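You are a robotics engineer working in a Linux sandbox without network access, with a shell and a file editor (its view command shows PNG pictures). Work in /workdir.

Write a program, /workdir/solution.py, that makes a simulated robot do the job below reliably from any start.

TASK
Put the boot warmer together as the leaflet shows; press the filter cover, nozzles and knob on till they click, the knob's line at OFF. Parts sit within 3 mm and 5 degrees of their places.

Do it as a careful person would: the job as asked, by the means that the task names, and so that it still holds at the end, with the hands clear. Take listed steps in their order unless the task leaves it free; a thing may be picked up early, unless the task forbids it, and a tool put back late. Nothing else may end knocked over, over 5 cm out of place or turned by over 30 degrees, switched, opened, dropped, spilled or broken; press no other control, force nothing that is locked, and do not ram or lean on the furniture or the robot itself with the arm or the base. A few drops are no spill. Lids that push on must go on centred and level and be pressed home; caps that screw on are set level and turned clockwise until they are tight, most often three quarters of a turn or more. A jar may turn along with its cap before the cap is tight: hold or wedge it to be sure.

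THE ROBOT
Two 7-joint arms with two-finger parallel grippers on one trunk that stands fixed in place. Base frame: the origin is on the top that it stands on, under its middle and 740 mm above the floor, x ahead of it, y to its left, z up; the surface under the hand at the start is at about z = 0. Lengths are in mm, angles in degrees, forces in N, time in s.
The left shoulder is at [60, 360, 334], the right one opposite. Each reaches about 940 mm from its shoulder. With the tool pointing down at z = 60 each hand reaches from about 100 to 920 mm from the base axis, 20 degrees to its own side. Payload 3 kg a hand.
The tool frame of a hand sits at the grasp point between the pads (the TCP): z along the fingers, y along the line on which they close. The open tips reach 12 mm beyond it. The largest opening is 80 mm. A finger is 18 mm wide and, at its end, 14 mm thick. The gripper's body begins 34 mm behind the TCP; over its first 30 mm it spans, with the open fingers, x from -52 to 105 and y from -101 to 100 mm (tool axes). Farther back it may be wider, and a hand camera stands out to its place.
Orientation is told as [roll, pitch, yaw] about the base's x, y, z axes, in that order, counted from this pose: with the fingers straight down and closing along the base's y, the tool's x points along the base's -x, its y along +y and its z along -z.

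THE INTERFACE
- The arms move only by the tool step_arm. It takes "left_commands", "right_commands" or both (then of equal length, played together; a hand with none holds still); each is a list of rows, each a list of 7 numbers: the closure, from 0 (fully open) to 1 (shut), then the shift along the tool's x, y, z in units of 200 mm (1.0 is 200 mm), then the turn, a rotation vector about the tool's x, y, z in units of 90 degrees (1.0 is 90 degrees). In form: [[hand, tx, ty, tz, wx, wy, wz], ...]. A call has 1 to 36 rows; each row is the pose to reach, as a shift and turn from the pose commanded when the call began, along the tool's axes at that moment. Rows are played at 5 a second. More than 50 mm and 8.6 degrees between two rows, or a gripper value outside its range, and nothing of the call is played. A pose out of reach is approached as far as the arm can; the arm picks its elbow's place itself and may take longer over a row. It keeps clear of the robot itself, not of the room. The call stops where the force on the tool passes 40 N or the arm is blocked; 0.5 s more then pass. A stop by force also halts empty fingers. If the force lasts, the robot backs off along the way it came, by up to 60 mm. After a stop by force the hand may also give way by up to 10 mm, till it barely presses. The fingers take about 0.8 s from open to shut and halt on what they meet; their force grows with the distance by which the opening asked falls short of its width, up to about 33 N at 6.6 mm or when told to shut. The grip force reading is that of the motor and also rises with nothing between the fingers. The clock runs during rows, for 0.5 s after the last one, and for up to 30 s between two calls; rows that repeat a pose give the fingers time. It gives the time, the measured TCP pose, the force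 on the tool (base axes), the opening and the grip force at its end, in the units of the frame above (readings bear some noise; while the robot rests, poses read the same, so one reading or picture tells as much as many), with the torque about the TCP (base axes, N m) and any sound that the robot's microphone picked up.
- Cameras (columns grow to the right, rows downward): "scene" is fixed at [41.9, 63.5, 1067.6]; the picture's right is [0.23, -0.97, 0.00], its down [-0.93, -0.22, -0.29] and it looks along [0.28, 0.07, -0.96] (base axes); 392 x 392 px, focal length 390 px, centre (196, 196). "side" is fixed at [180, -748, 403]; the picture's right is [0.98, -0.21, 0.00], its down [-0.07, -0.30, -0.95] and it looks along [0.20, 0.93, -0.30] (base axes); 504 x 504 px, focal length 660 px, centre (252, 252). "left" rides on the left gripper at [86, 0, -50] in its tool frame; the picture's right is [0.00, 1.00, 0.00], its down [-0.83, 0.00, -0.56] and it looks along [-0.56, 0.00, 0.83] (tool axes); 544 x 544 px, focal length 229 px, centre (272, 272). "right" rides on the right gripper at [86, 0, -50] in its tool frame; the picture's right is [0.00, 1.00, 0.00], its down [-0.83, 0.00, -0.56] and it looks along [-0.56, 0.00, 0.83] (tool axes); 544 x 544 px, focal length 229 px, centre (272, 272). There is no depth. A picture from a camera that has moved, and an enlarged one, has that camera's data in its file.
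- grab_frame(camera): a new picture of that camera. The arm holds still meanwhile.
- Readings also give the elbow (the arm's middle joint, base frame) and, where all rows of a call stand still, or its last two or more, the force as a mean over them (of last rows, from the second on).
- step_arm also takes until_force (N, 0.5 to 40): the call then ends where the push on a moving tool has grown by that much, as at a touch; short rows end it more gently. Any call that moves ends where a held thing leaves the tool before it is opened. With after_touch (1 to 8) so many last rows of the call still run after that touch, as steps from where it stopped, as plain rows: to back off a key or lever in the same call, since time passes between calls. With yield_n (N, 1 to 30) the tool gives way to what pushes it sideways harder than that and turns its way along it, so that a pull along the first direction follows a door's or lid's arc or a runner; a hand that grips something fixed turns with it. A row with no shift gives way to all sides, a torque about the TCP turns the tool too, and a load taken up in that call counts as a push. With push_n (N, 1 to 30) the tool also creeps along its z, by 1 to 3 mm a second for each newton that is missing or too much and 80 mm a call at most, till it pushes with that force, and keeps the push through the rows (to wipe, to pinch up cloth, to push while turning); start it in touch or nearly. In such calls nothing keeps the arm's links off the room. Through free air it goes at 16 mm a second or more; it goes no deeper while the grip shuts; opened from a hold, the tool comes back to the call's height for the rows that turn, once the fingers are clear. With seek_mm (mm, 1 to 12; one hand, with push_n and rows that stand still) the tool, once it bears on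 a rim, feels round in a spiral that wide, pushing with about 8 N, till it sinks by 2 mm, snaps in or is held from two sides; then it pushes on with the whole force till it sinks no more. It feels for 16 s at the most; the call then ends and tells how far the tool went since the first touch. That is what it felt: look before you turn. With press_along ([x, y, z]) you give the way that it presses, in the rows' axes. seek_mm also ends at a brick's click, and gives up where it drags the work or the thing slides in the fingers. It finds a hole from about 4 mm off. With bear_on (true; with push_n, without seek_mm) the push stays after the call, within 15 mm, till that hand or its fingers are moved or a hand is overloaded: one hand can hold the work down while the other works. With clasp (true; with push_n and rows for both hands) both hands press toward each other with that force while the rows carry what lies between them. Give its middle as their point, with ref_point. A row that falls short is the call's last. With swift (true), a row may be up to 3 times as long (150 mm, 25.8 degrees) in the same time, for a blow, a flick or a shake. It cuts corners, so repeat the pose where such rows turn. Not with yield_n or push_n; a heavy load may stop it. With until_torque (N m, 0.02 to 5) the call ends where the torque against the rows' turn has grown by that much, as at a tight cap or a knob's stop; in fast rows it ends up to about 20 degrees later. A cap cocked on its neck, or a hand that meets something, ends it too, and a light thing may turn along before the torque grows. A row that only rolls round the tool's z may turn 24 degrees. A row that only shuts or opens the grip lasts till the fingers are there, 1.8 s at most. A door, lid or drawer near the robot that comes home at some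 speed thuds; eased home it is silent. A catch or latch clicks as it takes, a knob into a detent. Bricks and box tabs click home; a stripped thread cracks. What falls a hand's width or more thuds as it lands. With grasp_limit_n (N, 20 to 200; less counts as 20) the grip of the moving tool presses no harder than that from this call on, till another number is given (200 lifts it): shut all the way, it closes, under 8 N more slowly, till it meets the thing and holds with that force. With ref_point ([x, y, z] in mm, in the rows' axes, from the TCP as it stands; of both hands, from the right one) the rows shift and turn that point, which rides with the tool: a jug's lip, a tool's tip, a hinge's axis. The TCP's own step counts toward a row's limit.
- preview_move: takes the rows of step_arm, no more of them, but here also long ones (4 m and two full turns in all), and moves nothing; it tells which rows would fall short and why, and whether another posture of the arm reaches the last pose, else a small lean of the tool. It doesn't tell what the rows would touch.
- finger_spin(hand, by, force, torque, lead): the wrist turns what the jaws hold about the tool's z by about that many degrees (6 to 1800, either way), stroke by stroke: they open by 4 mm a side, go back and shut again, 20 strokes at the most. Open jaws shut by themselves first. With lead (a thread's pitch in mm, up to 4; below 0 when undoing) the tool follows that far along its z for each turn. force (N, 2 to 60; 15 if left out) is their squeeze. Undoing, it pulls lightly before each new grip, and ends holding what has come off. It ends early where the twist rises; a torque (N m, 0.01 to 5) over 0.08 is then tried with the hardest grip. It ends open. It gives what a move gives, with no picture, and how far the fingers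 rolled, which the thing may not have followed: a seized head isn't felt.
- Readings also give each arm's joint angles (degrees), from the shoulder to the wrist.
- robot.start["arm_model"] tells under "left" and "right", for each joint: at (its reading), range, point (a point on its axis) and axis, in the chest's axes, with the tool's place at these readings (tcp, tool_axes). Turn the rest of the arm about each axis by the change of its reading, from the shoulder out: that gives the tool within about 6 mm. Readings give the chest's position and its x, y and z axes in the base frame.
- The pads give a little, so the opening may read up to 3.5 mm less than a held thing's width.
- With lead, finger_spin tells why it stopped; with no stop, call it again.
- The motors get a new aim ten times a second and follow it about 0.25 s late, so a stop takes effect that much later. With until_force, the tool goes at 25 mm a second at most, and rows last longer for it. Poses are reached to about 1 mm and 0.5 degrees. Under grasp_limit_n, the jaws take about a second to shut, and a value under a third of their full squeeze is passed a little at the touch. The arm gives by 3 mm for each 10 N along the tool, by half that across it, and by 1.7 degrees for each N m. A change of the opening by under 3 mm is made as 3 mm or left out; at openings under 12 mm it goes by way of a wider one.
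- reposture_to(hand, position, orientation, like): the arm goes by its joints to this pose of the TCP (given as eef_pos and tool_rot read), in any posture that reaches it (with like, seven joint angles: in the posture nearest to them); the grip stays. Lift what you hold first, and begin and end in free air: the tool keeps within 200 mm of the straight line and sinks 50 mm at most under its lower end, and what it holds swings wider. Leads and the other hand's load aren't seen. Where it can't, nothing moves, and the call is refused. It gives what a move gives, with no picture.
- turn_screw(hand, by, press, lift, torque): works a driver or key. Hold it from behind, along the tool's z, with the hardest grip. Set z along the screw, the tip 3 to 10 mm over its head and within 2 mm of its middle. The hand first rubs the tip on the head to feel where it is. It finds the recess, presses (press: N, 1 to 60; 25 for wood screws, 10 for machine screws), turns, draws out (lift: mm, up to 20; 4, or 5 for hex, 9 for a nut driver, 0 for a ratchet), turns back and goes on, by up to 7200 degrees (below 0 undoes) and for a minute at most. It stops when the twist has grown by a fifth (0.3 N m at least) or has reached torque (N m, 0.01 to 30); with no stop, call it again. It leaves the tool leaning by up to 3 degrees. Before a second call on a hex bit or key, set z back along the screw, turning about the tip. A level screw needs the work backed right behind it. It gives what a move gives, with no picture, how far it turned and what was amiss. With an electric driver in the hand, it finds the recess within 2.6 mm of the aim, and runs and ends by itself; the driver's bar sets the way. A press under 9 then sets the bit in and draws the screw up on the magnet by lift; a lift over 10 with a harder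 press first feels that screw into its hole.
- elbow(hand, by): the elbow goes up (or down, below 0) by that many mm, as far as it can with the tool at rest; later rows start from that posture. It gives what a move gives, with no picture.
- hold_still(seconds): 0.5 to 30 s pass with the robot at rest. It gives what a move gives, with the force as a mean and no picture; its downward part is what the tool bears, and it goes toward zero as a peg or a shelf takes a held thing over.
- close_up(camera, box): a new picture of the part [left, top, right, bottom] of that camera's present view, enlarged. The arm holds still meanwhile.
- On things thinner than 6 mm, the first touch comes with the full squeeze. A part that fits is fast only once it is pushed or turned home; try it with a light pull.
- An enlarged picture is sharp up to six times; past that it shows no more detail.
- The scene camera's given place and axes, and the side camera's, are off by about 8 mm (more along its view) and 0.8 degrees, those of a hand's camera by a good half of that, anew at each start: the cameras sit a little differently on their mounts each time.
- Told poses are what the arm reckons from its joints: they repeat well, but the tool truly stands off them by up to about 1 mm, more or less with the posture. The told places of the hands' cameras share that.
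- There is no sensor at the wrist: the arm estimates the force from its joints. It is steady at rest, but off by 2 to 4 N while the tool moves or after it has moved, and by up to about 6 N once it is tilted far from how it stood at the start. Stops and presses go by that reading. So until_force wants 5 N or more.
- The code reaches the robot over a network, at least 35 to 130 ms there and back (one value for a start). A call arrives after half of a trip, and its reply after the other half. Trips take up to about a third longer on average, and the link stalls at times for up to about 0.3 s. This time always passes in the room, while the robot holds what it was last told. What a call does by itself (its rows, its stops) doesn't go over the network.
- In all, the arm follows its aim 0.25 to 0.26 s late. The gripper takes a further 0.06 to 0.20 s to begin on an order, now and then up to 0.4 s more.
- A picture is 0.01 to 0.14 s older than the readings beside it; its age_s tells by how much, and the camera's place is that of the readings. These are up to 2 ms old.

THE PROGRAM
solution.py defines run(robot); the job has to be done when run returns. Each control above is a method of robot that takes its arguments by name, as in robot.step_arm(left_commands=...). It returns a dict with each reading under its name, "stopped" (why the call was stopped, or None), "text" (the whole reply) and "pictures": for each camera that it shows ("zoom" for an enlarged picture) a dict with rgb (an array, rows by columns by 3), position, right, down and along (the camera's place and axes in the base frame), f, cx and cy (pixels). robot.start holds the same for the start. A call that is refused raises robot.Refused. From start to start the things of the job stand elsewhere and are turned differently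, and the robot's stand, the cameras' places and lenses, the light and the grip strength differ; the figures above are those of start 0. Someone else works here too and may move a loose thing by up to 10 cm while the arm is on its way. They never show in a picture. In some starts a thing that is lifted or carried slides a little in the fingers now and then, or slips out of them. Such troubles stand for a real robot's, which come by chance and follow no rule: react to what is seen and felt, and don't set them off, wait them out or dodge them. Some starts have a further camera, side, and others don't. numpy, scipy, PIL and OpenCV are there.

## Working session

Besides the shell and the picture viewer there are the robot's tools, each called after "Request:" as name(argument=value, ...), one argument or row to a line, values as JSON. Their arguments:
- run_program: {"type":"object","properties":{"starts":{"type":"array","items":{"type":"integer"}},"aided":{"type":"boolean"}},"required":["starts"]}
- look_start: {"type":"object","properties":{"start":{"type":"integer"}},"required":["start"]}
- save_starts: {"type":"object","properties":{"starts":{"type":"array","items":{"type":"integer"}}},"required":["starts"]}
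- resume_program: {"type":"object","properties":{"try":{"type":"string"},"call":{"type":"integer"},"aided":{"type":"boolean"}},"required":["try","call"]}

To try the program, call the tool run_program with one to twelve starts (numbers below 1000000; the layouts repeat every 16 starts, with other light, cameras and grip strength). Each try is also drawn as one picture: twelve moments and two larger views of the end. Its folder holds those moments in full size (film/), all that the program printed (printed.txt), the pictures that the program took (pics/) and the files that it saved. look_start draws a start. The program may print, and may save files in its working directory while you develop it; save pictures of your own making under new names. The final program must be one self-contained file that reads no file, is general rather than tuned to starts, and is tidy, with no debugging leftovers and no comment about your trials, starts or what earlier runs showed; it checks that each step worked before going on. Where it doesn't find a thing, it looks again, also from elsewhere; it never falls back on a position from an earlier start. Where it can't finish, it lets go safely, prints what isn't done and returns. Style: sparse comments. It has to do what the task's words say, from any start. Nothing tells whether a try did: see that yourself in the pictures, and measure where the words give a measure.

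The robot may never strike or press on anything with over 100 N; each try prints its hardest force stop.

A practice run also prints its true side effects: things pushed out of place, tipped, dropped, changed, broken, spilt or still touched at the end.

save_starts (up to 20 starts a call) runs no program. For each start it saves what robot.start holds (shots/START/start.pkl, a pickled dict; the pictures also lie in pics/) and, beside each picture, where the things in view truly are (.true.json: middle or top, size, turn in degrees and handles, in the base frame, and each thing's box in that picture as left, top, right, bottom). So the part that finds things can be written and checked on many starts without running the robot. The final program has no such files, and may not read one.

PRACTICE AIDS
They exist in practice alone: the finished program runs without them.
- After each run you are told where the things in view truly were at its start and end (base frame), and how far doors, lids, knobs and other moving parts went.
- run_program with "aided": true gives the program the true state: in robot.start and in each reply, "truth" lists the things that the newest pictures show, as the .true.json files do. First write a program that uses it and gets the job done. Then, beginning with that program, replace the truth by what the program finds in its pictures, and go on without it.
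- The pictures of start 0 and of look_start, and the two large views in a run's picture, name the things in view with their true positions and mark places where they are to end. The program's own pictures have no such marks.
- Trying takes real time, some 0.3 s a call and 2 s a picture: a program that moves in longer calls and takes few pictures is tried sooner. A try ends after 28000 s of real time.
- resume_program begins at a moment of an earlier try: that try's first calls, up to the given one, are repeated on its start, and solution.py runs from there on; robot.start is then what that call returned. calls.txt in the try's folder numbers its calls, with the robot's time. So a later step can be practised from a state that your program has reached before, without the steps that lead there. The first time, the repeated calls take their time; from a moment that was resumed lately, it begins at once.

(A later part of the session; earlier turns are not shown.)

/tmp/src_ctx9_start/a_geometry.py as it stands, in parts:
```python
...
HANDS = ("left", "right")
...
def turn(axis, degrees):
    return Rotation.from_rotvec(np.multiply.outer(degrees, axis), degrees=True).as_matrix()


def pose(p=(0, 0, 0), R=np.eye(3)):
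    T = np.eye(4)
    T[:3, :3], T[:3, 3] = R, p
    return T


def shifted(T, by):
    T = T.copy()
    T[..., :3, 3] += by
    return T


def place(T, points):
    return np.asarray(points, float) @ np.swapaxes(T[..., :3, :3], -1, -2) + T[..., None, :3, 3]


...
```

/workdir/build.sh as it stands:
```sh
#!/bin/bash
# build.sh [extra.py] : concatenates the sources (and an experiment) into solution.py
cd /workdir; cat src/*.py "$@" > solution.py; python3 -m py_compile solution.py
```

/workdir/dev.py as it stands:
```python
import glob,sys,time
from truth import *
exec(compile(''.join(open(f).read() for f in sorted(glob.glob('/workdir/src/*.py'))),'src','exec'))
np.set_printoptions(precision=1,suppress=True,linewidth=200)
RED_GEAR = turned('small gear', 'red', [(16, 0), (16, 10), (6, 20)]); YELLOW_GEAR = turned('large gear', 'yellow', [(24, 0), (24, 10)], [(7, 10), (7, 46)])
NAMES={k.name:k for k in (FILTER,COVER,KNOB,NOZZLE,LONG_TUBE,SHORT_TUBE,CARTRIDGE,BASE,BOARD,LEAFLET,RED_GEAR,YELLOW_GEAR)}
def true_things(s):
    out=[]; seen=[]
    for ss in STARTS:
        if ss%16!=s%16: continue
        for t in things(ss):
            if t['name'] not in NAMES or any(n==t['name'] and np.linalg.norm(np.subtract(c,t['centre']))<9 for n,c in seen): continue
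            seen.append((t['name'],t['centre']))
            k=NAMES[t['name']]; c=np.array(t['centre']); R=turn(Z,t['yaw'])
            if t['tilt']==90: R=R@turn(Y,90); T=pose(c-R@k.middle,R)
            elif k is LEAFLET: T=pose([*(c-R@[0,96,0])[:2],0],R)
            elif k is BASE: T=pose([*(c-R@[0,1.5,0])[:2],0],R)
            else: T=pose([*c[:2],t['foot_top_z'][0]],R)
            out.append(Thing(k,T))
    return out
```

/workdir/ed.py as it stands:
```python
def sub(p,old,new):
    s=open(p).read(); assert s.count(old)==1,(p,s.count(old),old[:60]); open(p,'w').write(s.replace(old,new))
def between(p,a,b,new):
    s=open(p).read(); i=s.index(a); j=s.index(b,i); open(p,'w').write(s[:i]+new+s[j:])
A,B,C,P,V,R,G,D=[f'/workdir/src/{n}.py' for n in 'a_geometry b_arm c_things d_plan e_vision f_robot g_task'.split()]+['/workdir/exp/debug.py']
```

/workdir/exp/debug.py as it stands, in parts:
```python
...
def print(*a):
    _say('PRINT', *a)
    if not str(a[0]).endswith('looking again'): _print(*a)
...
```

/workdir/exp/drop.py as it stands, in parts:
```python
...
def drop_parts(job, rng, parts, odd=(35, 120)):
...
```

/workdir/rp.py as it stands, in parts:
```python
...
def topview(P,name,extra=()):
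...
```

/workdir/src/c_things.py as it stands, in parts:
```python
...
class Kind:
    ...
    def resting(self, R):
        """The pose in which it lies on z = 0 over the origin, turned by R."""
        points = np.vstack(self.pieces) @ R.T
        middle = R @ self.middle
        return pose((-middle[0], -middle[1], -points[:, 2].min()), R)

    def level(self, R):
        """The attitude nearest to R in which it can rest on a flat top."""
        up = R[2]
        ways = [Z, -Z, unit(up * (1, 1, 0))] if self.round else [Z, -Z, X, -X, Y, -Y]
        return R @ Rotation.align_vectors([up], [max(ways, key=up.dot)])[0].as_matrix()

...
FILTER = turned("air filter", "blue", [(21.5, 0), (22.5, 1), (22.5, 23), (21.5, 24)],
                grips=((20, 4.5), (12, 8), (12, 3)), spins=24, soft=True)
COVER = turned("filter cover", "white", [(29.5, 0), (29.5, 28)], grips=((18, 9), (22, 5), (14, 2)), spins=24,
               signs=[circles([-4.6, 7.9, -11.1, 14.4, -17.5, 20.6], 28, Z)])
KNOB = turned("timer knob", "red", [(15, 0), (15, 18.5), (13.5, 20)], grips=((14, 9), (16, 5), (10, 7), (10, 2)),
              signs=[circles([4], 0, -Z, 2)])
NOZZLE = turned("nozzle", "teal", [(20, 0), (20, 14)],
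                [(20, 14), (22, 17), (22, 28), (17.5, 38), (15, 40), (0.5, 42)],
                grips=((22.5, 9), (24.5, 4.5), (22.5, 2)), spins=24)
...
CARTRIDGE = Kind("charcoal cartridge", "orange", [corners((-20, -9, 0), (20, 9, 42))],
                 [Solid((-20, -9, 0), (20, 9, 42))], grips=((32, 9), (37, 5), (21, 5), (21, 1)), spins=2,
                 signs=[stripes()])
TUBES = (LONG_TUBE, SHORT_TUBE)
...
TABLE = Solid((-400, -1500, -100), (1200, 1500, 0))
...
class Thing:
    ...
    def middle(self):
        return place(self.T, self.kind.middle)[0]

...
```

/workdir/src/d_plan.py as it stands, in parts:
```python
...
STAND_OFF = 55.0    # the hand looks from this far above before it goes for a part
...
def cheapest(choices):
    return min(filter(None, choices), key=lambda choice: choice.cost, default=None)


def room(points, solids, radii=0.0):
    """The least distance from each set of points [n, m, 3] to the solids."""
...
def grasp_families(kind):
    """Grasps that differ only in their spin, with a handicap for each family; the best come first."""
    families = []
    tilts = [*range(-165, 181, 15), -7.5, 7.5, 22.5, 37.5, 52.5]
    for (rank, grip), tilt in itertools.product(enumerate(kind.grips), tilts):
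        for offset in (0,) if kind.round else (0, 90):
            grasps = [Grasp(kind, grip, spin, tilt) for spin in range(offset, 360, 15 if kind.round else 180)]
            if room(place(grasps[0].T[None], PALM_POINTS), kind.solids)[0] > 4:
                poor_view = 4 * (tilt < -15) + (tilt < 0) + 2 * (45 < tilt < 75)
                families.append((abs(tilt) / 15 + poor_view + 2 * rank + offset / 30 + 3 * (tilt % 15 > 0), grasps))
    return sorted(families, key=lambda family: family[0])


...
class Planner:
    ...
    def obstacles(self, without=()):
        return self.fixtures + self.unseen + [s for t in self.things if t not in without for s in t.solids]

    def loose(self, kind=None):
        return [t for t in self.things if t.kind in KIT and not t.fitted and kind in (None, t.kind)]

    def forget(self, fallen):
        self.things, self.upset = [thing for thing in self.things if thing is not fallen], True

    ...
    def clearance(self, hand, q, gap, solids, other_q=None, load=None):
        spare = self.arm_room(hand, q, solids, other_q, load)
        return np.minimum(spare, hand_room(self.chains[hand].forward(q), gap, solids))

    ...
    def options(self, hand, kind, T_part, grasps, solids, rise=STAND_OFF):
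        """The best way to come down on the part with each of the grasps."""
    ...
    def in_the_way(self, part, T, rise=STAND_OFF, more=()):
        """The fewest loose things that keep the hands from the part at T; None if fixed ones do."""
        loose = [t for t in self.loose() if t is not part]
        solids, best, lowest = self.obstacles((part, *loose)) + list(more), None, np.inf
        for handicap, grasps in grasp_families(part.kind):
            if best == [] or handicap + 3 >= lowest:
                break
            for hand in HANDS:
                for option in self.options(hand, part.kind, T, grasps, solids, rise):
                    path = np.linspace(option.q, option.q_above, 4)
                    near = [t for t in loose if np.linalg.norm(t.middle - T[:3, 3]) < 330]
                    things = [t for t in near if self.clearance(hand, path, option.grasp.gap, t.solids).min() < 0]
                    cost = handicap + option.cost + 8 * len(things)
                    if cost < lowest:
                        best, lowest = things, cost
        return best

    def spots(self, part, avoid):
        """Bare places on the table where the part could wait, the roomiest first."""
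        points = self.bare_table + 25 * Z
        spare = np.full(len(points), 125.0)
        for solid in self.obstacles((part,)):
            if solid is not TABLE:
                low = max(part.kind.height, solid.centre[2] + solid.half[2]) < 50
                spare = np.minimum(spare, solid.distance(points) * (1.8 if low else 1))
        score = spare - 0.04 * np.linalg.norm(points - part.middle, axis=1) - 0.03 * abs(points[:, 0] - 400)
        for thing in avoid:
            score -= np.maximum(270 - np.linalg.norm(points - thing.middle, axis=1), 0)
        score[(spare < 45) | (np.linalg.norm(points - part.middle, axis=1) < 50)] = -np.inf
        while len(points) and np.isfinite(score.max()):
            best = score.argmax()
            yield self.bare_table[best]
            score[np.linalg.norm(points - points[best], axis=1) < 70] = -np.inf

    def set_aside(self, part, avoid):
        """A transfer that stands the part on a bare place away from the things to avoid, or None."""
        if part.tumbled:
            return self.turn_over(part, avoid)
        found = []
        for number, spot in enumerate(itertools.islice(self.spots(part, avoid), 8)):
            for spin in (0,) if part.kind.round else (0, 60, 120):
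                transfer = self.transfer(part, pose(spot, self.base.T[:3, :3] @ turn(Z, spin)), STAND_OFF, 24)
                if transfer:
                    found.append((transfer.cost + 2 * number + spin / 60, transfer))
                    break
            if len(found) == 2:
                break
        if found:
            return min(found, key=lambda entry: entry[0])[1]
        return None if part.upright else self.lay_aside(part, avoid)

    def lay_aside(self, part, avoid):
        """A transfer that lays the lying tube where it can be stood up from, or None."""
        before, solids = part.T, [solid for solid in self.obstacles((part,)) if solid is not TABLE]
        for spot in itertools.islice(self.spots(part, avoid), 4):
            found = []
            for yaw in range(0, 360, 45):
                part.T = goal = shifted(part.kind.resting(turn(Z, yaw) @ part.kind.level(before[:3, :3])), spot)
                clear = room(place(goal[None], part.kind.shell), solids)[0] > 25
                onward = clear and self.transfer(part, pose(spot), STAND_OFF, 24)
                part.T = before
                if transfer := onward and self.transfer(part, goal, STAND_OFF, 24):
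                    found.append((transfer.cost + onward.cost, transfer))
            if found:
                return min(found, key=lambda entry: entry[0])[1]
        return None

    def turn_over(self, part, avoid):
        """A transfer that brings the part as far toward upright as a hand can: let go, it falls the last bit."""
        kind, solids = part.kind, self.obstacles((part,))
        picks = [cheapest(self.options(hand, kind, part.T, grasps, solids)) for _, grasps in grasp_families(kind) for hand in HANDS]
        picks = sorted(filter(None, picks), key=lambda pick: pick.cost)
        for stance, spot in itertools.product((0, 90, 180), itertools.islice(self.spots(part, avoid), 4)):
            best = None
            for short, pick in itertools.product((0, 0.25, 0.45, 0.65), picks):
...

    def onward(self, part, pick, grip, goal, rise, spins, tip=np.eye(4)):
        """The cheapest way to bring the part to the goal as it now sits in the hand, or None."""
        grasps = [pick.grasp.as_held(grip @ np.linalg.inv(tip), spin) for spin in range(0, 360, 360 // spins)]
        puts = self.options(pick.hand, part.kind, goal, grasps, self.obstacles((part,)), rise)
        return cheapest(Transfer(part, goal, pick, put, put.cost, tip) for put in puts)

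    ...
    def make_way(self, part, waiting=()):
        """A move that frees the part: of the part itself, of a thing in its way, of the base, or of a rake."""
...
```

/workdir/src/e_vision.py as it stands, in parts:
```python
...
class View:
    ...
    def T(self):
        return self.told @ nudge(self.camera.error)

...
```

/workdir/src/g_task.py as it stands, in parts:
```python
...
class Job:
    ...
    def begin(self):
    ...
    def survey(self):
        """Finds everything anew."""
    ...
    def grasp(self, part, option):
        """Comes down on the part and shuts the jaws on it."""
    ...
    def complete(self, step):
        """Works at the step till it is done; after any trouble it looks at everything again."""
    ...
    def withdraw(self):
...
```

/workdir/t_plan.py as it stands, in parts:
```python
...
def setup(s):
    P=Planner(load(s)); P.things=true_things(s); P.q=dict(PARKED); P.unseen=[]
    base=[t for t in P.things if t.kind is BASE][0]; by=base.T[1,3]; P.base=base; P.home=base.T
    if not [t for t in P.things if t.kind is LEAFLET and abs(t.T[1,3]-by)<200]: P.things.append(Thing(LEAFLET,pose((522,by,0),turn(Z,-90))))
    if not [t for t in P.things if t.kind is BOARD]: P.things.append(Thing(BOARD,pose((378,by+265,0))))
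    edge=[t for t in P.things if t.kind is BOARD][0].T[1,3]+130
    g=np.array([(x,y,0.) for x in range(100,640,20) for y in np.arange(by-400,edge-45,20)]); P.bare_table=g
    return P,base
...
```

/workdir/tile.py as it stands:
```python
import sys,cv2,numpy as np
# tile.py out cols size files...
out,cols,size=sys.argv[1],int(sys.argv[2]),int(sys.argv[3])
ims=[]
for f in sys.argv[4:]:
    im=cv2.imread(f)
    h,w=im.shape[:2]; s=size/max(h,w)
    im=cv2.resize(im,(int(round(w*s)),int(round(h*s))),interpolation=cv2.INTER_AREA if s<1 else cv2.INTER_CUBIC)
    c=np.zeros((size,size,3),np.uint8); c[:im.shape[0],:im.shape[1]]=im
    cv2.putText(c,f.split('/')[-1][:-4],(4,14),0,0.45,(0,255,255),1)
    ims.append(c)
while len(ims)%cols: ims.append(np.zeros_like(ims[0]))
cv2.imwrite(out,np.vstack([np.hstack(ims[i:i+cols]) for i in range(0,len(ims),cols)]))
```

```bash
cd /workdir && kill -- -$(cat /tmp/bash_jobs.1000/5a5ef08a959e/pid); python3 - <<'E'
from ed import *
between(P,'''    def set_aside(self''','''    def onward(self''','''    def set_aside(self, part, avoid):
        """A transfer that stands the part on a bare place away from the things to avoid, or gets it nearer to that."""
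        spots = list(itertools.islice(self.spots(part, avoid), 8))
        return self.stand_on(part, spots) or (None if part.upright else self.lay_aside(part, spots[:4]))

    def stand_on(self, part, spots):
        """A transfer that stands the part on one of the spots, or None."""
        if part.tumbled:
            return self.turn_over(part, spots)
        found = []
        for number, spot in enumerate(spots):
            for spin in (0,) if part.kind.round else (0, 60, 120):
                transfer = self.transfer(part, pose(spot, self.base.T[:3, :3] @ turn(Z, spin)), STAND_OFF, 24)
                if transfer:
                    transfer.cost += 2 * number + spin / 60
                    found.append(transfer)
                    break
            if len(found) == 2:
                break
        return cheapest(found)

    def lay_aside(self, part, spots):
        """A transfer that lays the lying part where it can be stood up from, or None."""
        before, solids = part.T, [solid for solid in self.obstacles((part,)) if solid is not TABLE]
        for spot in spots:
            found = []
            for yaw in range(0, 360, 45):
                part.T = goal = shifted(part.kind.resting(turn(Z, yaw) @ part.kind.level(before[:3, :3])), spot)
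                onward = room(place(goal[None], part.kind.shell), solids)[0] > 25 and self.stand_on(part, [spot])
                part.T = before
                if transfer := onward and self.transfer(part, goal, STAND_OFF, 24):
                    transfer.cost += onward.cost
                    found.append(transfer)
            if found:
                return cheapest(found)
        return None

    def turn_over(self, part, spots):
        """A transfer that turns the part upright, or from its head on to its side: let go, it falls the last bit."""
        kind, solids = part.kind, self.obstacles((part,))
        picks = [cheapest(self.options(hand, kind, part.T, grasps, solids)) for _, grasps in grasp_families(kind) for hand in HANDS]
        picks = sorted(filter(None, picks), key=lambda pick: pick.cost)
        for stance, spot in itertools.product((0, 90) if part.T[2, 2] < -0.5 else (0,), spots):
            best = None
            for short, pick in itertools.product((0, 0.25, 0.45, 0.65), picks):
                line = pick.grasp.T[:3, 1]
                toppling = np.degrees(np.arctan2(np.linalg.norm(np.cross(Z, line) * kind.size), kind.height))
                angle = stance + short * abs(stance - toppling)
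                handicap = pick.cost + 12 * short + 0.7 * (9 - pick.grasp.grip[1])
                if not best or handicap + 2 < best.cost:
                    tip = kind.resting(turn(line, -np.copysign(angle, pick.grasp.tilt)))
                    if transfer := self.onward(part, pick, np.linalg.inv(pick.grasp.T), pose(spot), STAND_OFF, 24, tip):
                        transfer.cost += handicap
                        best = cheapest([best, transfer])
            if best:
                return best
        return None

''')
sub(P,'''-7.5, 7.5, 22.5, 37.5, 52.5]''','''-7.5, 7.5, 22.5, 37.5, 52.5, 67.5]''')
sub(P,'''        score[(spare < 45) | ''','''        score[(spare < max(45, part.kind.size[0] + 5)) | ''')
E
export OMP_NUM_THREADS=1; (timeout 560 python3 t_turn.py 0 2 4 > /tmp/a.txt 2>&1 & timeout 560 python3 t_turn.py 1 3 > /tmp/b.txt 2>&1; wait); cat /tmp/a.txt /tmp/b.txt
```

```text
0 cart 90x [100. -80.]: move cove | RAKE | r (37, 5) w40 leans 15,15 end 90 c55 | r (21, 1) w40 leans -23,52 end 15 c32 | UP 76 s
0 cart 90x [ 400. -320.]: l (37, 5) w40 leans -0,-0 end 90 c54 | l (37, 5) w40 leans -15,60 end 15 c28 | UP 17 s
0 cart 90y [180. 140.]: move tube | SLIDE | move filt | r (21, 1) w18 leans 45,45 end 90 c51 | l (32, 9) w18 leans -15,47 end 28 c19 | UP 112 s
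0 cart 180y [ 140. -280.]: r (21, 5) w40 leans 45,-28 end 107 c12 | l (37, 5) w40 leans -15,60 end 15 c26 | UP 6 s
0 knob 90x [ 260. -340.]: l (16, 5) w30 leans 45,-31 end 14 c21 | UP 3 s
0 knob 180x [ 160. -140.]: l (10, 2) w30 leans -15,53 end 112 c18 | l (10, 7) w30 leans -15,38 end 37 c15 | UP 7 s
0 cove 90x [ 120. -180.]: l (18, 9) w59 leans 45,45 end 90 c31 | l (18, 9) w59 leans -0,48 end 42 c11 | UP 27 s
0 cove 180x [ 140. -220.]: l (14, 2) w59 leans 45,-39 end 96 c14 | l (18, 9) w59 leans 15,-33 end 42 c11 | UP 7 s
0 nozz 90x [ 280. -360.]: r (22.5, 9) w44 leans 45,-33 end 12 c10 | UP 2 s
0 filt 90x [ 200. -120.]: l (12, 8) w45 leans -0,50 end 40 c18 | UP 1 s
2 cart 90x [ 240. -360.]: l (37, 5) w40 leans -15,60 end 15 c25 | UP 2 s
2 cart 90x [ 340. -260.]: l (21, 1) w40 leans -0,-0 end 90 c40 | r (37, 5) w40 leans -15,60 end 15 c17 | UP 18 s
2 cart 90y [140. -40.]: r (32, 9) w18 leans -15,47 end 28 c14 | UP 3 s
2 cart 180y [200. -80.]: r (21, 5) w18 leans 30,-30 end 120 c20 | l (32, 9) w18 leans -0,62 end 28 c22 | UP 4 s
2 knob 90x [200. 300.]: l (14, 9) w30 leans 30,30 end 90 c51 | l (14, 9) w30 leans -15,50 end 25 c31 | UP 29 s
2 knob 180x [ 440. -340.]: r (10, 2) w30 leans -15,53 end 112 c21 | l (16, 5) w30 leans -0,53 end 37 c18 | UP 5 s
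2 cove 90x [200. -60.]: r (18, 9) w59 leans 15,-33 end 42 c14 | UP 2 s
2 cove 180x [ 440. -340.]: l (14, 2) w59 leans -30,60 end 90 c18 | l (18, 9) w59 leans -23,51 end 16 c12 | UP 6 s
2 nozz 90x [ 280. -300.]: l (22.5, 9) w44 leans -0,60 end 30 c14 | UP 2 s
2 filt 90x [220. 340.]: l (20, 4.5) w45 leans 45,45 end 90 c44 | r (20, 4.5) w45 leans -0,50 end 40 c31 | UP 51 s
4 cart 90x [ 140. -280.]: l (21, 1) w40 leans 45,-35 end 10 c21 | UP 2 s
4 cart 90x [200. 280.]: move tube | move tube | l (21, 1) w40 leans 30,30 end 90 c48 | l (37, 5) w40 leans -15,60 end 15 c20 | UP 61 s
4 cart 90y [280. 320.]: l (21, 5) w18 leans 30,30 end 90 c53 | l (32, 9) w18 leans -15,55 end 20 c16 | UP 34 s
4 cart 180y [ 380. -360.]: l (21, 5) w40 leans 45,-28 end 107 c13 | l (37, 5) w40 leans -0,-0 end 90 c41 | l (37, 5) w40 leans -15,60 end 15 c20 | UP 12 s
4 knob 90x [280. 200.]: NONE 6 s
4 knob 180x [ 380. -340.]: l (10, 2) w30 leans -15,53 end 112 c19 | l (10, 2) w30 leans -0,53 end 37 c23 | UP 5 s
1 cart 90x [ 240. -120.]: SLIDE | l (37, 5) w40 leans 15,15 end 90 c35 | r (21, 1) w40 leans 45,-35 end 10 c19 | UP 25 s
1 cart 90x [260. 280.]: move tube | move tube | r (37, 5) w40 leans -0,0 end 90 c46 | r (37, 5) w40 leans -15,60 end 15 c18 | UP 41 s
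1 cart 90y [ 160. -140.]: r (32, 9) w18 leans -23,48 end 20 c16 | UP 2 s
1 cart 180y [200. -40.]: r (21, 5) w40 leans 15,-32 end 133 c16 | r (21, 5) w40 leans 15,15 end 90 c50 | r (21, 1) w40 leans 45,-35 end 10 c22 | UP 27 s
1 knob 90x [120. 100.]: r (16, 5) w30 leans -15,-15 end 90 c73 | r (14, 9) w30 leans -15,38 end 37 c24 | UP 17 s
1 knob 180x [240.  20.]: r (10, 2) w30 leans -15,53 end 112 c31 | l (16, 5) w30 leans -30,35 end 25 c16 | UP 6 s
1 cove 90x [240. -40.]: SLIDE | l (18, 9) w59 leans 60,-30 end 0 c12 | UP 4 s
1 cove 180x [280. 300.]: move tube | l (14, 2) w59 leans -15,58 end 107 c44 | l (18, 9) w59 leans -0,48 end 42 c15 | UP 17 s
1 nozz 90x [120. 100.]: RAKE | r (22.5, 9) w44 leans -15,45 end 30 c29 | UP 20 s
1 filt 90x [200. 200.]: move tube | r (20, 4.5) w45 leans -23,27 end 40 c26 | UP 11 s
3 cart 90x [440.   0.]: move cart | r (21, 1) w40 leans 30,30 end 90 c48 | r (21, 1) w40 leans 45,-35 end 10 c17 | UP 16 s
3 cart 90x [ 120. -280.]: l (37, 5) w40 leans -0,0 end 90 c36 | r (37, 5) w40 leans -15,60 end 15 c17 | UP 17 s
3 cart 90y [ 200. -300.]: move nozz | l (32, 9) w18 leans 45,-34 end 11 c12 | UP 5 s
3 cart 180y [ 300. -340.]: l (21, 5) w40 leans 15,-32 end 133 c19 | r (37, 5) w40 leans -0,-0 end 90 c35 | r (37, 5) w40 leans -15,60 end 15 c17 | UP 22 s
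3 knob 90x [220. 100.]: move filt | move tube | move cart | move cart | move cove | move tube | move tube | move tube | move tube | move tube |  75 s
3 knob 180x [440.  80.]: move cart | r (10, 2) w30 leans 30,30 end 180 c46 | r (10, 2) w30 leans 45,-30 end 105 c16 | r (14, 9) w30 leans -15,50 end 25 c17 | UP 45 s
3 cove 90x [460. -80.]: move tube | SLIDE | l (14, 2) w59 leans 15,15 end 90 c28 | l (18, 9) w59 leans 60,-30 end 0 c7 | UP 36 s
```

```bash
cd /workdir && export OMP_NUM_THREADS=1; cat > /tmp/x.py <<'E'
import sys; sys.path.insert(0,'/workdir')
from t_plan import *
from rp import topview
import traceback
P,base=setup(3); part=P.loose(KNOB)[0]
rng=np.random.default_rng(3)
CASES=[(CARTRIDGE,X,90),(CARTRIDGE,X,90),(CARTRIDGE,Y,90),(CARTRIDGE,Y,180),(KNOB,X,90)]
for kind,axis,ang in CASES:
    P,base=setup(3); part=P.loose(kind)[0]
    while True:
        p=P.bare_table[rng.integers(len(P.bare_table))]
        part.T=shifted(kind.resting(turn(Z,rng.uniform(0,360))@turn(axis,ang)),p)
        if np.linalg.norm(p-base.T[:3,3])<380 and p[0]<500 and room(place(part.T[None],kind.shell),[x for x in P.obstacles((part,)) if x is not TABLE])[0]>2: break
topview(P,'/tmp/tv0.png',part.solids)
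mw=Planner.make_way
def g(self,part,waiting=()):
    print('  '*len(waiting),'make_way',part.kind.name,part.middle.round(),[b.kind.name for b in self.in_the_way(part,part.T) or []], self.in_the_way(part,part.T) is None,flush=True); return mw(self,part,waiting)
Planner.make_way=g
for n in range(9):
    P.stuck=[]; t=P.make_way(part)
    if not t: break
    print('MOVE',t.part.kind.name,t.part.middle.round(),t.goal[:3,3].round(),t.stroke); t.part.T=t.goal@t.spin
topview(P,'/tmp/tv1.png',part.solids)
E
python3 /tmp/x.py; python3 tile.py /tmp/tv.png 2 800 /tmp/tv0.png /tmp/tv1.png
```

```text
 make_way timer knob [220. 232.  15.] ['air filter', 'charcoal cartridge', 'charcoal cartridge', 'filter cover', 'long tube', 'long tube', 'short tube', 'short tube'] False
   make_way air filter [157. 114.  12.] [] False
MOVE air filter [157. 114.  12.] [ 480. -248.    0.] None
 make_way timer knob [220. 232.  15.] ['charcoal cartridge', 'charcoal cartridge', 'filter cover', 'long tube', 'long tube', 'short tube', 'short tube'] False
   make_way charcoal cartridge [164. 452.  21.] ['short tube'] False
     make_way short tube [342. 489.  50.] [] False
MOVE short tube [342. 489.  50.] [580. 452.   0.] None
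 make_way timer knob [220. 232.  15.] ['charcoal cartridge', 'charcoal cartridge', 'filter cover', 'long tube', 'long tube', 'short tube'] False
   make_way charcoal cartridge [164. 452.  21.] [] False
MOVE charcoal cartridge [164. 452.  21.] [ 160. -128.    0.] None
 make_way timer knob [220. 232.  15.] ['charcoal cartridge', 'filter cover', 'long tube', 'long tube', 'short tube'] False
   make_way charcoal cartridge [456. 255.  21.] [] False
MOVE charcoal cartridge [456. 255.  21.] [ 580. -228.    0.] None
 make_way timer knob [220. 232.  15.] ['filter cover', 'long tube', 'long tube', 'short tube'] False
   make_way filter cover [164. -28.  14.] [] False
MOVE filter cover [164. -28.  14.] [ 280. -148.    0.] None
 make_way timer knob [220. 232.  15.] ['long tube', 'long tube', 'short tube'] False
   make_way long tube [181. 377.  80.] [] False
MOVE long tube [181. 377.  80.] [140. -28.   0.] None
 make_way timer knob [220. 232.  15.] ['long tube', 'long tube', 'short tube'] False
   make_way long tube [140. -28.  80.] [] False
MOVE long tube [140. -28.  80.] [140. -28.   0.] None
 make_way timer knob [220. 232.  15.] ['long tube', 'long tube', 'short tube'] False
   make_way long tube [140. -28.  80.] [] False
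MOVE long tube [140. -28.  80.] [140. -28.   0.] None
 make_way timer knob [220. 232.  15.] ['long tube', 'long tube', 'short tube'] False
   make_way long tube [140. -28.  80.] [] False
MOVE long tube [140. -28.  80.] [140. -28.   0.] None
```

View /tmp/tv.png

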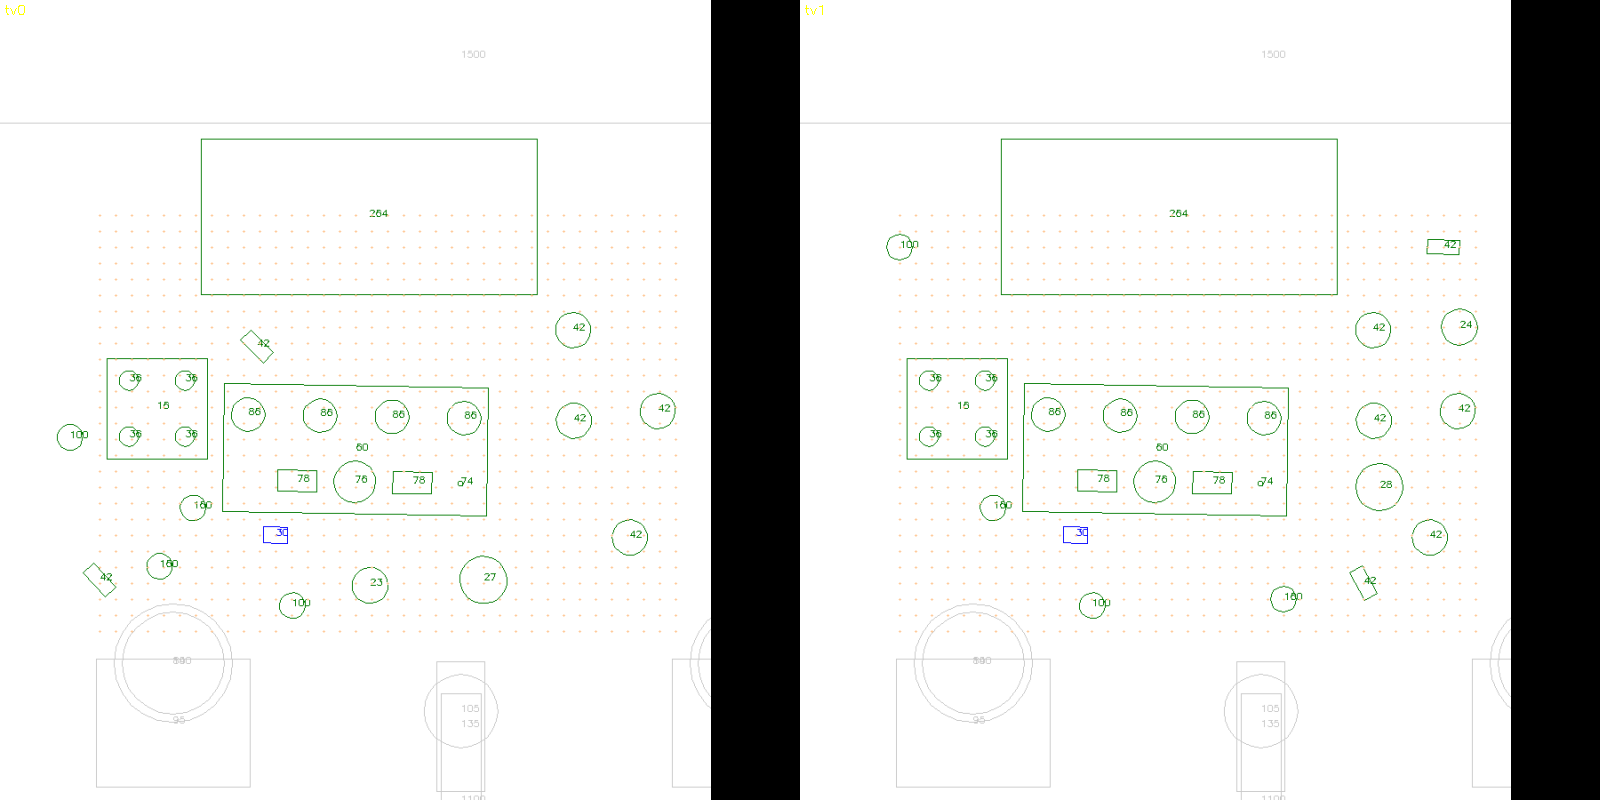

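```bash
cd /workdir && python3 - <<'E'
from ed import *
sub(P,'''                    things = [t for t in near if self.clearance(hand, path, option.grasp.gap, t.solids).min() < 0]
''','''                    least = np.minimum(self.clearance(hand, path, option.grasp.gap, []), 0)
                    things = [t for t in near if (self.clearance(hand, path, option.grasp.gap, t.solids) < least).any()]
''')
sub(P,'''        score = spare - 0.04 * np.linalg.norm(points - part.middle, axis=1) - 0.03 * abs(points[:, 0] - 400)
''','''        away = np.linalg.norm((points - part.middle)[:, :2], axis=1)
        score = spare - 0.04 * away - 0.03 * abs(points[:, 0] - 400)
''')
sub(P,'''(np.linalg.norm(points - part.middle, axis=1) < 50)]''','''(away < 50)]''')
E
export OMP_NUM_THREADS=1; python3 /tmp/x.py | grep MOVE; (timeout 500 python3 t_plan.py 0 1 2 3 4 5 6 7 > /tmp/a.txt 2>&1 & timeout 500 python3 t_plan.py 8 9 10 11 12 13 14 15 > /tmp/b.txt 2>&1; wait); cat /tmp/a.txt /tmp/b.txt
```

```text
MOVE long tube [254. 335.  80.] [ 560. -268.    0.] None
MOVE short tube [132. 211.  50.] [580. 452.   0.] None
MOVE timer knob [220. 232.  15.] [ 160. -128.    0.] None
MOVE timer knob [ 160. -128.   17.] [ 100. -148.    0.] None
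MOVE timer knob [ 100. -148.   10.] [ 160. -128.    0.] None
MOVE timer knob [ 160. -128.   10.] [ 100. -148.    0.] None
MOVE timer knob [ 100. -148.   10.] [ 160. -128.    0.] None
MOVE timer knob [ 160. -128.   10.] [ 100. -148.    0.] None
MOVE timer knob [ 100. -148.   10.] [ 160. -128.    0.] None
== 0: filt r0 c13 | cove r0 c6 | cart r0 c11 | cart r0 c14 | knob l15 c16 | tube l0 c3 | tube l45 c9 | tube r0 c2 | tube l0 c2 | nozz l0 c3 | nozz l0 c3 | nozz r0 c6 | nozz r0 c5 |  52
== 1: filt l15 c9 | cove l15 c7 | cart r0 c11 | tube ASIDE[272. 324.][140. 115.] r15 c5 | tube ASIDE[205. 487.][580. 455.] l45 c11 | tube ASIDE[379. 412.][ 260. -285.] l15 c4 | cart l52.5 c35 | knob l0 c8 | tube l0 c1 | tube r15 c6 | tube l0 c4 | tube l0 c1 | nozz l0 c3 | nozz r0 c4 | nozz r0 c3 | nozz r0 c8 |  68
== 2: filt r30 c12 | cove r0 c8 | cart l30 c16 | tube ASIDE[277. 420.][140. 155.] r-15 c7 | cart l45 c16 | knob l0 c8 | tube l0 c2 | tube ASIDE[184. 357.][180. 535.] l52.5 c26 | tube r15 c5 | tube l15 c7 | tube l30 c9 | nozz l0 c3 | nozz l0 c3 | nozz r0 c4 | nozz l15 c7 |  69
== 3: filt r15 c11 | cove r0 c7 | cart r0 c10 | tube ASIDE[342. 489.][580. 452.] l15 c4 | cart l60 c23 | knob l0 c13 | tube r0 c3 | tube l60 c19 | tube l0 c3 | tube r0 c6 | nozz r0 c3 | nozz r0 c3 | nozz l0 c4 | nozz l0 c5 |  46
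== 4: filt r0 c14 | cove r0 c5 | cart l30 c14 | tube ASIDE[352. 582.][ 140. -107.] l0 c4 | cart l30 c14 | knob r0 c10 | tube l0 c2 | tube l60 c18 | tube r0 c10 | tube r30 c9 | nozz r0 c3 | nozz l0 c4 | nozz r0 c7 | nozz r-15 c7 |  87
== 5: cart ASIDE[483. 369.][ 400. -149.] l0 c13 | SLIDE [ 45.4 -12.2] [39. 10.] r c6 True | filt ASIDE[186. 305.][180.  -9.] r-30 c23 | filt r0 c8 | cove r0 c6 | cart r0 c5 | cart l45 c20 | knob r0 c8 | tube l30 c9 | tube l60 c20 | tube l0 c2 | tube r-15 c7 | nozz r0 c3 | nozz r0 c3 | nozz r0 c3 | nozz l0 c4 |  67
== 6: filt l30 c15 | cove r-15 c13 | cart l30 c13 | cart l30 c16 | knob r0 c6 | tube l0 c1 | tube l45 c12 | tube l15 c3 | tube l0 c2 | nozz r0 c4 | nozz r0 c3 | nozz l15 c10 | nozz l30 c10 |  69
== 8: filt r15 c11 | cove r0 c4 | cart l0 c10 | tube ASIDE[233. 189.][ 560. -236.] r0 c4 | cart r-15 c20 | knob l0 c6 | tube l0 c2 | tube r0 c3 | tube l30 c7 | tube r-15 c7 | nozz r0 c3 | nozz l0 c4 | nozz l0 c3 | nozz r0 c8 |  51
== 9: SLIDE [ 51.2 -13.7] [43. 12.] l c7 True | filt r30 c18 | cove r-15 c13 | cart l0 c8 | cart l-15 c14 | knob r0 c7 | tube l0 c1 | tube l45 c10 | tube l30 c7 | tube l75 c23 | nozz r0 c4 | nozz r0 c5 | nozz r-15 c8 | nozz l30 c11 |  77
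== 10: tube ASIDE[478. 373.][580. 655.] l0 c2 | SLIDE [ 51.2 -13.7] [43. 12.] l c7 True | filt ASIDE[207. 335.][260.  15.] l45 c24 | filt r0 c7 | cove r0 c5 | cart l45 c22 | tube ASIDE[162. 541.][200. -85.] l30 c9 | tube ASIDE[206. 617.][580. -85.] l15 c5 | cart l52.5 c25 | knob r0 c8 | tube l0 c2 | tube l60 c19 | tube r0 c2 | tube l0 c2 | nozz l0 c3 | nozz r0 c4 | nozz r-15 c10 | nozz l30 c9 |  118
== 11: tube ASIDE[485. 182.][ 580. -129.] r0 c1 | SLIDE [ 51.2 -13.7] [44. 11.] r c5 True | filt r-15 c13 | cove r0 c5 | cart r0 c10 | tube ASIDE[329. 491.][140. 131.] l30 c9 | cart l30 c14 | knob l0 c7 | tube l0 c1 | tube r15 c5 | tube l0 c3 | tube l15 c10 | nozz l0 c3 | nozz l0 c3 | nozz l0 c4 | nozz l15 c6 |  60
== 12: filt r30 c15 | cove l0 c7 | cart r-15 c16 | cart l45 c22 | knob l0 c6 | tube r0 c2 | tube r-15 c8 | tube l0 c4 | tube l45 c15 | nozz l0 c3 | nozz l0 c4 | nozz r0 c6 | nozz r0 c4 |  52
== 13: filt r15 c11 | cove l0 c7 | cart l22.5 c24 | SLIDE [ 43.4 -30.4] [39. 13.] l c5 True | tube ASIDE[192. 251.][ 520. -225.] r0 c5 | cart ASIDE[203. 347.][160.  75.] r-30 c22 | cart r0 c7 | knob l0 c6 | tube l0 c1 | tube r0 c1 | tube l15 c4 | tube r90 c33 | nozz l0 c4 | nozz l0 c3 | nozz r0 c4 | nozz r-15 c14 |  50
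== 14: filt r0 c7 | cove r0 c5 | cart r0 c6 | cart r15 c13 | knob r0 c7 | tube l0 c1 | tube r-15 c8 | tube l30 c6 | tube r45 c15 | nozz r0 c3 | nozz l0 c4 | nozz l0 c3 | nozz r0 c7 |  42
== 15: filt r0 c15 | cove r0 c5 | cart r0 c12 | cart l-15 c20 | knob l0 c5 | tube r0 c2 | tube r-15 c7 | tube l0 c4 | tube l30 c9 | nozz l0 c3 | nozz l0 c3 | nozz l0 c3 | nozz r0 c4 |  41
```

```bash
cd /workdir && cat > exp/droprun.py <<'E'


def run(robot):
    job = Job(robot); job.begin(); arms, plan = job.arms, job.plan
    rng = np.random.default_rng(int(abs(robot.start['left_eef_pos'][0] * 10)) + 1)
    pool = plan.loose(CARTRIDGE) + plan.loose(KNOB) + plan.loose(COVER) + plan.loose(NOZZLE)[:1] + plan.loose(FILTER) + [plan.loose(TUBES[rng.integers(2)])[0]]
    parts = [pool[i] for i in rng.permutation(len(pool))[:3]]
    before = [p.T for p in parts]
    drop_parts(job, rng, parts)
    for p, T in zip(parts, before):
        if p.T is not T: plan.forget(p)
    try:
        job.survey()
        for step in job.steps: job.complete(step)
    except Trouble as trouble:
        print(f"stopped: {trouble}")
    job.withdraw()
E
./build.sh exp/debug.py exp/drop.py exp/droprun.py; cat tr.sh
```

```text
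#!/bin/bash
# tr.sh RUN : troubles of a run
grep -H "TROUBLE\|STOP" runs/$1_*/debug.txt | grep -v "sank and bears\|left the tool" | sed "s/runs.$1_start//; s/.debug.txt//" | cut -c1-150; grep -h LINE runs/$1_*/debug.txt | tr -d '\n' | sed 's/ *LINE//g'; echo
```

Request:
run_program(
  starts=[0,3,6,14],
)

```text
start 0: the program ran to its end; ended at 414 s after 269 calls; force stops 0; side effects: none; picture: runs/039_start0/film.png
truly, at the start (base frame, mm): warmer base middle [362.0, 135.0, 43.0], turned -88.0 degrees; long tube middle [215.0, 473.0, 80.0], turned -73.0 degrees; long tube middle [380.0, 480.0, 80.0], turned -34.0 degrees; short tube middle [467.0, 420.0, 50.0], turned -5.0 degrees; short tube middle [485.0, 74.0, 50.0], turned 74.0 degrees; charcoal cartridge middle [233.0, 304.0, 21.0], turned 122.0 degrees; charcoal cartridge middle [275.0, 390.0, 21.0], turned -83.0 degrees; air filter middle [169.0, 231.0, 12.0], turned 66.0 degrees; nozzle middle [355.0, -102.0, 21.0], turned 13.0 degrees; nozzle middle [339.0, -199.0, 21.0], turned 8.0 degrees; nozzle middle [429.0, -97.0, 21.0], turned -107.0 degrees; nozzle middle [460.0, -220.0, 21.0], turned 50.0 degrees; filter cover middle [188.0, 94.0, 14.0], turned 146.0 degrees; timer knob middle [282.0, -69.0, 10.0], turned -32.0 degrees; leaflet middle [617.0, 115.0, 133.0], turned -90.0 degrees; peg board middle [378.0, 380.0, 18.0], turned -90.0 degrees
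truly, at the end (base frame, mm): warmer base middle [362.0, 135.0, 43.0], turned -88.0 degrees; long tube middle [215.0, 473.0, 80.0], turned -73.0 degrees; long tube middle [380.0, 480.0, 80.0], turned -34.0 degrees; short tube middle [467.0, 420.0, 50.0], turned -5.0 degrees; short tube middle [485.0, 74.0, 50.0], turned 74.0 degrees; charcoal cartridge middle [233.0, 304.0, 21.0], turned 122.0 degrees; charcoal cartridge middle [275.0, 390.0, 21.0], turned -83.0 degrees; air filter middle [446.0, 75.0, 74.0], turned 57.0 degrees; nozzle middle [355.0, -102.0, 21.0], turned 13.0 degrees; nozzle middle [339.0, -199.0, 21.0], turned 8.0 degrees; nozzle middle [429.0, -97.0, 21.0], turned -107.0 degrees; nozzle middle [460.0, -220.0, 21.0], turned 50.0 degrees; filter cover middle [172.0, 125.0, 14.0], turned 152.0 degrees; timer knob middle [467.0, -56.0, 10.0], turned -62.0 degrees
stopped: no clear way for the right arm

start 3: the program ran to its end; ended at 362 s after 229 calls; force stops 0; side effects: none; picture: runs/039_start3/film.png
truly, at the start (base frame, mm): warmer base middle [328.0, 132.0, 43.0], turned -91.0 degrees; long tube middle [181.0, 377.0, 80.0], turned 56.0 degrees; long tube middle [254.0, 335.0, 80.0], turned -124.0 degrees; short tube middle [342.0, 489.0, 50.0], turned 127.0 degrees; short tube middle [132.0, 211.0, 50.0], turned 145.0 degrees; charcoal cartridge middle [164.0, 452.0, 21.0], turned 43.0 degrees; charcoal cartridge middle [456.0, 255.0, 21.0], turned -136.0 degrees; air filter middle [157.0, 114.0, 12.0], turned -87.0 degrees; nozzle middle [363.0, -141.0, 21.0], turned -65.0 degrees; nozzle middle [217.0, -211.0, 21.0], turned -65.0 degrees; nozzle middle [476.0, -140.0, 21.0], turned 162.0 degrees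; nozzle middle [375.0, -246.0, 21.0], turned -169.0 degrees; filter cover middle [164.0, -28.0, 14.0], turned 155.0 degrees; timer knob middle [290.0, -90.0, 10.0], turned 82.0 degrees; peg board middle [378.0, 380.0, 18.0], turned -90.0 degrees; leaflet middle [617.0, 115.0, 133.0], turned -90.0 degrees
truly, at the end (base frame, mm): warmer base middle [328.0, 132.0, 43.0], turned -91.0 degrees; long tube middle [181.0, 377.0, 80.0], turned 56.0 degrees; long tube middle [255.0, 336.0, 80.0], turned -124.0 degrees; short tube middle [342.0, 489.0, 50.0], turned 127.0 degrees; short tube middle [132.0, 211.0, 50.0], turned 145.0 degrees; charcoal cartridge middle [164.0, 452.0, 21.0], turned 43.0 degrees; charcoal cartridge middle [456.0, 255.0, 21.0], turned -136.0 degrees; air filter middle [157.0, 114.0, 12.0], turned -87.0 degrees; nozzle middle [363.0, -141.0, 21.0], turned -65.0 degrees; nozzle middle [217.0, -211.0, 21.0], turned -65.0 degrees; nozzle middle [476.0, -140.0, 21.0], turned 162.0 degrees; nozzle middle [375.0, -246.0, 21.0], turned -169.0 degrees; filter cover middle [488.0, 1.0, 14.0], turned 8.0 degrees; timer knob middle [290.0, -90.0, 10.0], turned 82.0 degrees
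stopped: no clear way for the right arm

start 6: the program ran to its end; ended at 1812 s after 1254 calls; force stops 0; side effects: none; picture: runs/039_start6/film.png
truly, at the start (base frame, mm): warmer base middle [350.0, 396.0, 43.0], turned -88.0 degrees; long tube middle [485.0, 451.0, 80.0], turned -66.0 degrees; long tube middle [199.0, 416.0, 80.0], turned -144.0 degrees; short tube middle [441.0, 763.0, 50.0], turned 175.0 degrees; short tube middle [407.0, 647.0, 50.0], turned 13.0 degrees; charcoal cartridge middle [212.0, 700.0, 21.0], turned 80.0 degrees; charcoal cartridge middle [197.0, 592.0, 21.0], turned 24.0 degrees; air filter middle [103.0, 577.0, 12.0], turned -1.0 degrees; nozzle middle [226.0, 182.0, 21.0], turned -117.0 degrees; nozzle middle [339.0, 53.0, 21.0], turned 51.0 degrees; nozzle middle [376.0, 175.0, 21.0], turned -95.0 degrees; nozzle middle [536.0, 108.0, 21.0], turned 42.0 degrees; filter cover middle [125.0, 220.0, 14.0], turned 85.0 degrees; timer knob middle [207.0, 83.0, 10.0], turned 178.0 degrees; large gear middle [408.0, -97.0, 23.0], turned -76.0 degrees; small gear middle [358.0, -23.0, 10.0], turned -79.0 degrees
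truly, at the end (base frame, mm): warmer base middle [350.0, 396.0, 43.0], turned -88.0 degrees; long tube middle [485.0, 451.0, 80.0], turned -66.0 degrees; long tube middle [199.0, 416.0, 80.0], turned -144.0 degrees; short tube middle [441.0, 763.0, 50.0], turned 175.0 degrees; short tube middle [407.0, 647.0, 50.0], turned 13.0 degrees; charcoal cartridge middle [305.0, 322.0, 87.0], turned 3.0 degrees; charcoal cartridge middle [306.0, 466.0, 83.0], turned -88.0 degrees; air filter middle [310.0, 395.0, 74.0], turned -81.0 degrees; nozzle middle [491.0, 123.0, 16.0], turned 114.0 degrees; nozzle middle [339.0, 53.0, 21.0], turned 51.0 degrees; nozzle middle [376.0, 175.0, 21.0], turned -95.0 degrees; nozzle middle [544.0, 109.0, 21.0], turned 41.0 degrees; filter cover middle [309.0, 395.0, 76.0], turned -76.0 degrees; timer knob middle [207.0, 83.0, 10.0], turned 178.0 degrees
stopped: no clear way for the left arm

start 14: the program ran to its end; ended at 2440 s after 1650 calls; force stops 0; side effects: none; picture: runs/039_start14/film.png
truly, at the start (base frame, mm): warmer base middle [399.0, 107.0, 43.0], turned -93.0 degrees; long tube middle [233.0, 411.0, 80.0], turned -46.0 degrees; long tube middle [467.0, 470.0, 80.0], turned -120.0 degrees; short tube middle [178.0, 289.0, 50.0], turned 5.0 degrees; short tube middle [291.0, 488.0, 50.0], turned -83.0 degrees; charcoal cartridge middle [193.0, 97.0, 21.0], turned -3.0 degrees; charcoal cartridge middle [481.0, 347.0, 21.0], turned -160.0 degrees; air filter middle [189.0, 171.0, 12.0], turned 164.0 degrees; nozzle middle [194.0, -77.0, 21.0], turned -54.0 degrees; nozzle middle [290.0, -223.0, 21.0], turned -42.0 degrees; nozzle middle [467.0, -127.0, 21.0], turned 142.0 degrees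; nozzle middle [551.0, -203.0, 21.0], turned 112.0 degrees; filter cover middle [178.0, 27.0, 14.0], turned -179.0 degrees; timer knob middle [324.0, -150.0, 10.0], turned 177.0 degrees; leaflet middle [617.0, 115.0, 133.0], turned -90.0 degrees; peg board middle [378.0, 380.0, 18.0], turned -90.0 degrees
truly, at the end (base frame, mm): warmer base middle [418.0, 66.0, 43.0], turned -89.0 degrees; long tube middle [233.0, 411.0, 80.0], turned -46.0 degrees; long tube middle [467.0, 470.0, 80.0], turned -120.0 degrees; short tube middle [178.0, 289.0, 50.0], turned 5.0 degrees; short tube middle [291.0, 488.0, 50.0], turned -83.0 degrees; charcoal cartridge middle [193.0, 97.0, 21.0], turned -3.0 degrees; charcoal cartridge middle [481.0, 347.0, 21.0], turned -160.0 degrees; air filter middle [377.0, 66.0, 74.0], turned 91.0 degrees; nozzle middle [194.0, -77.0, 21.0], turned -54.0 degrees; nozzle middle [290.0, -223.0, 21.0], turned -42.0 degrees; nozzle middle [467.0, -127.0, 21.0], turned 142.0 degrees; nozzle middle [551.0, -203.0, 21.0], turned 112.0 degrees; filter cover middle [525.0, 151.0, 43.0], turned 5.0 degrees; timer knob middle [324.0, -150.0, 10.0], turned 177.0 degrees
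stopped: no filter cover can be found and reached
```

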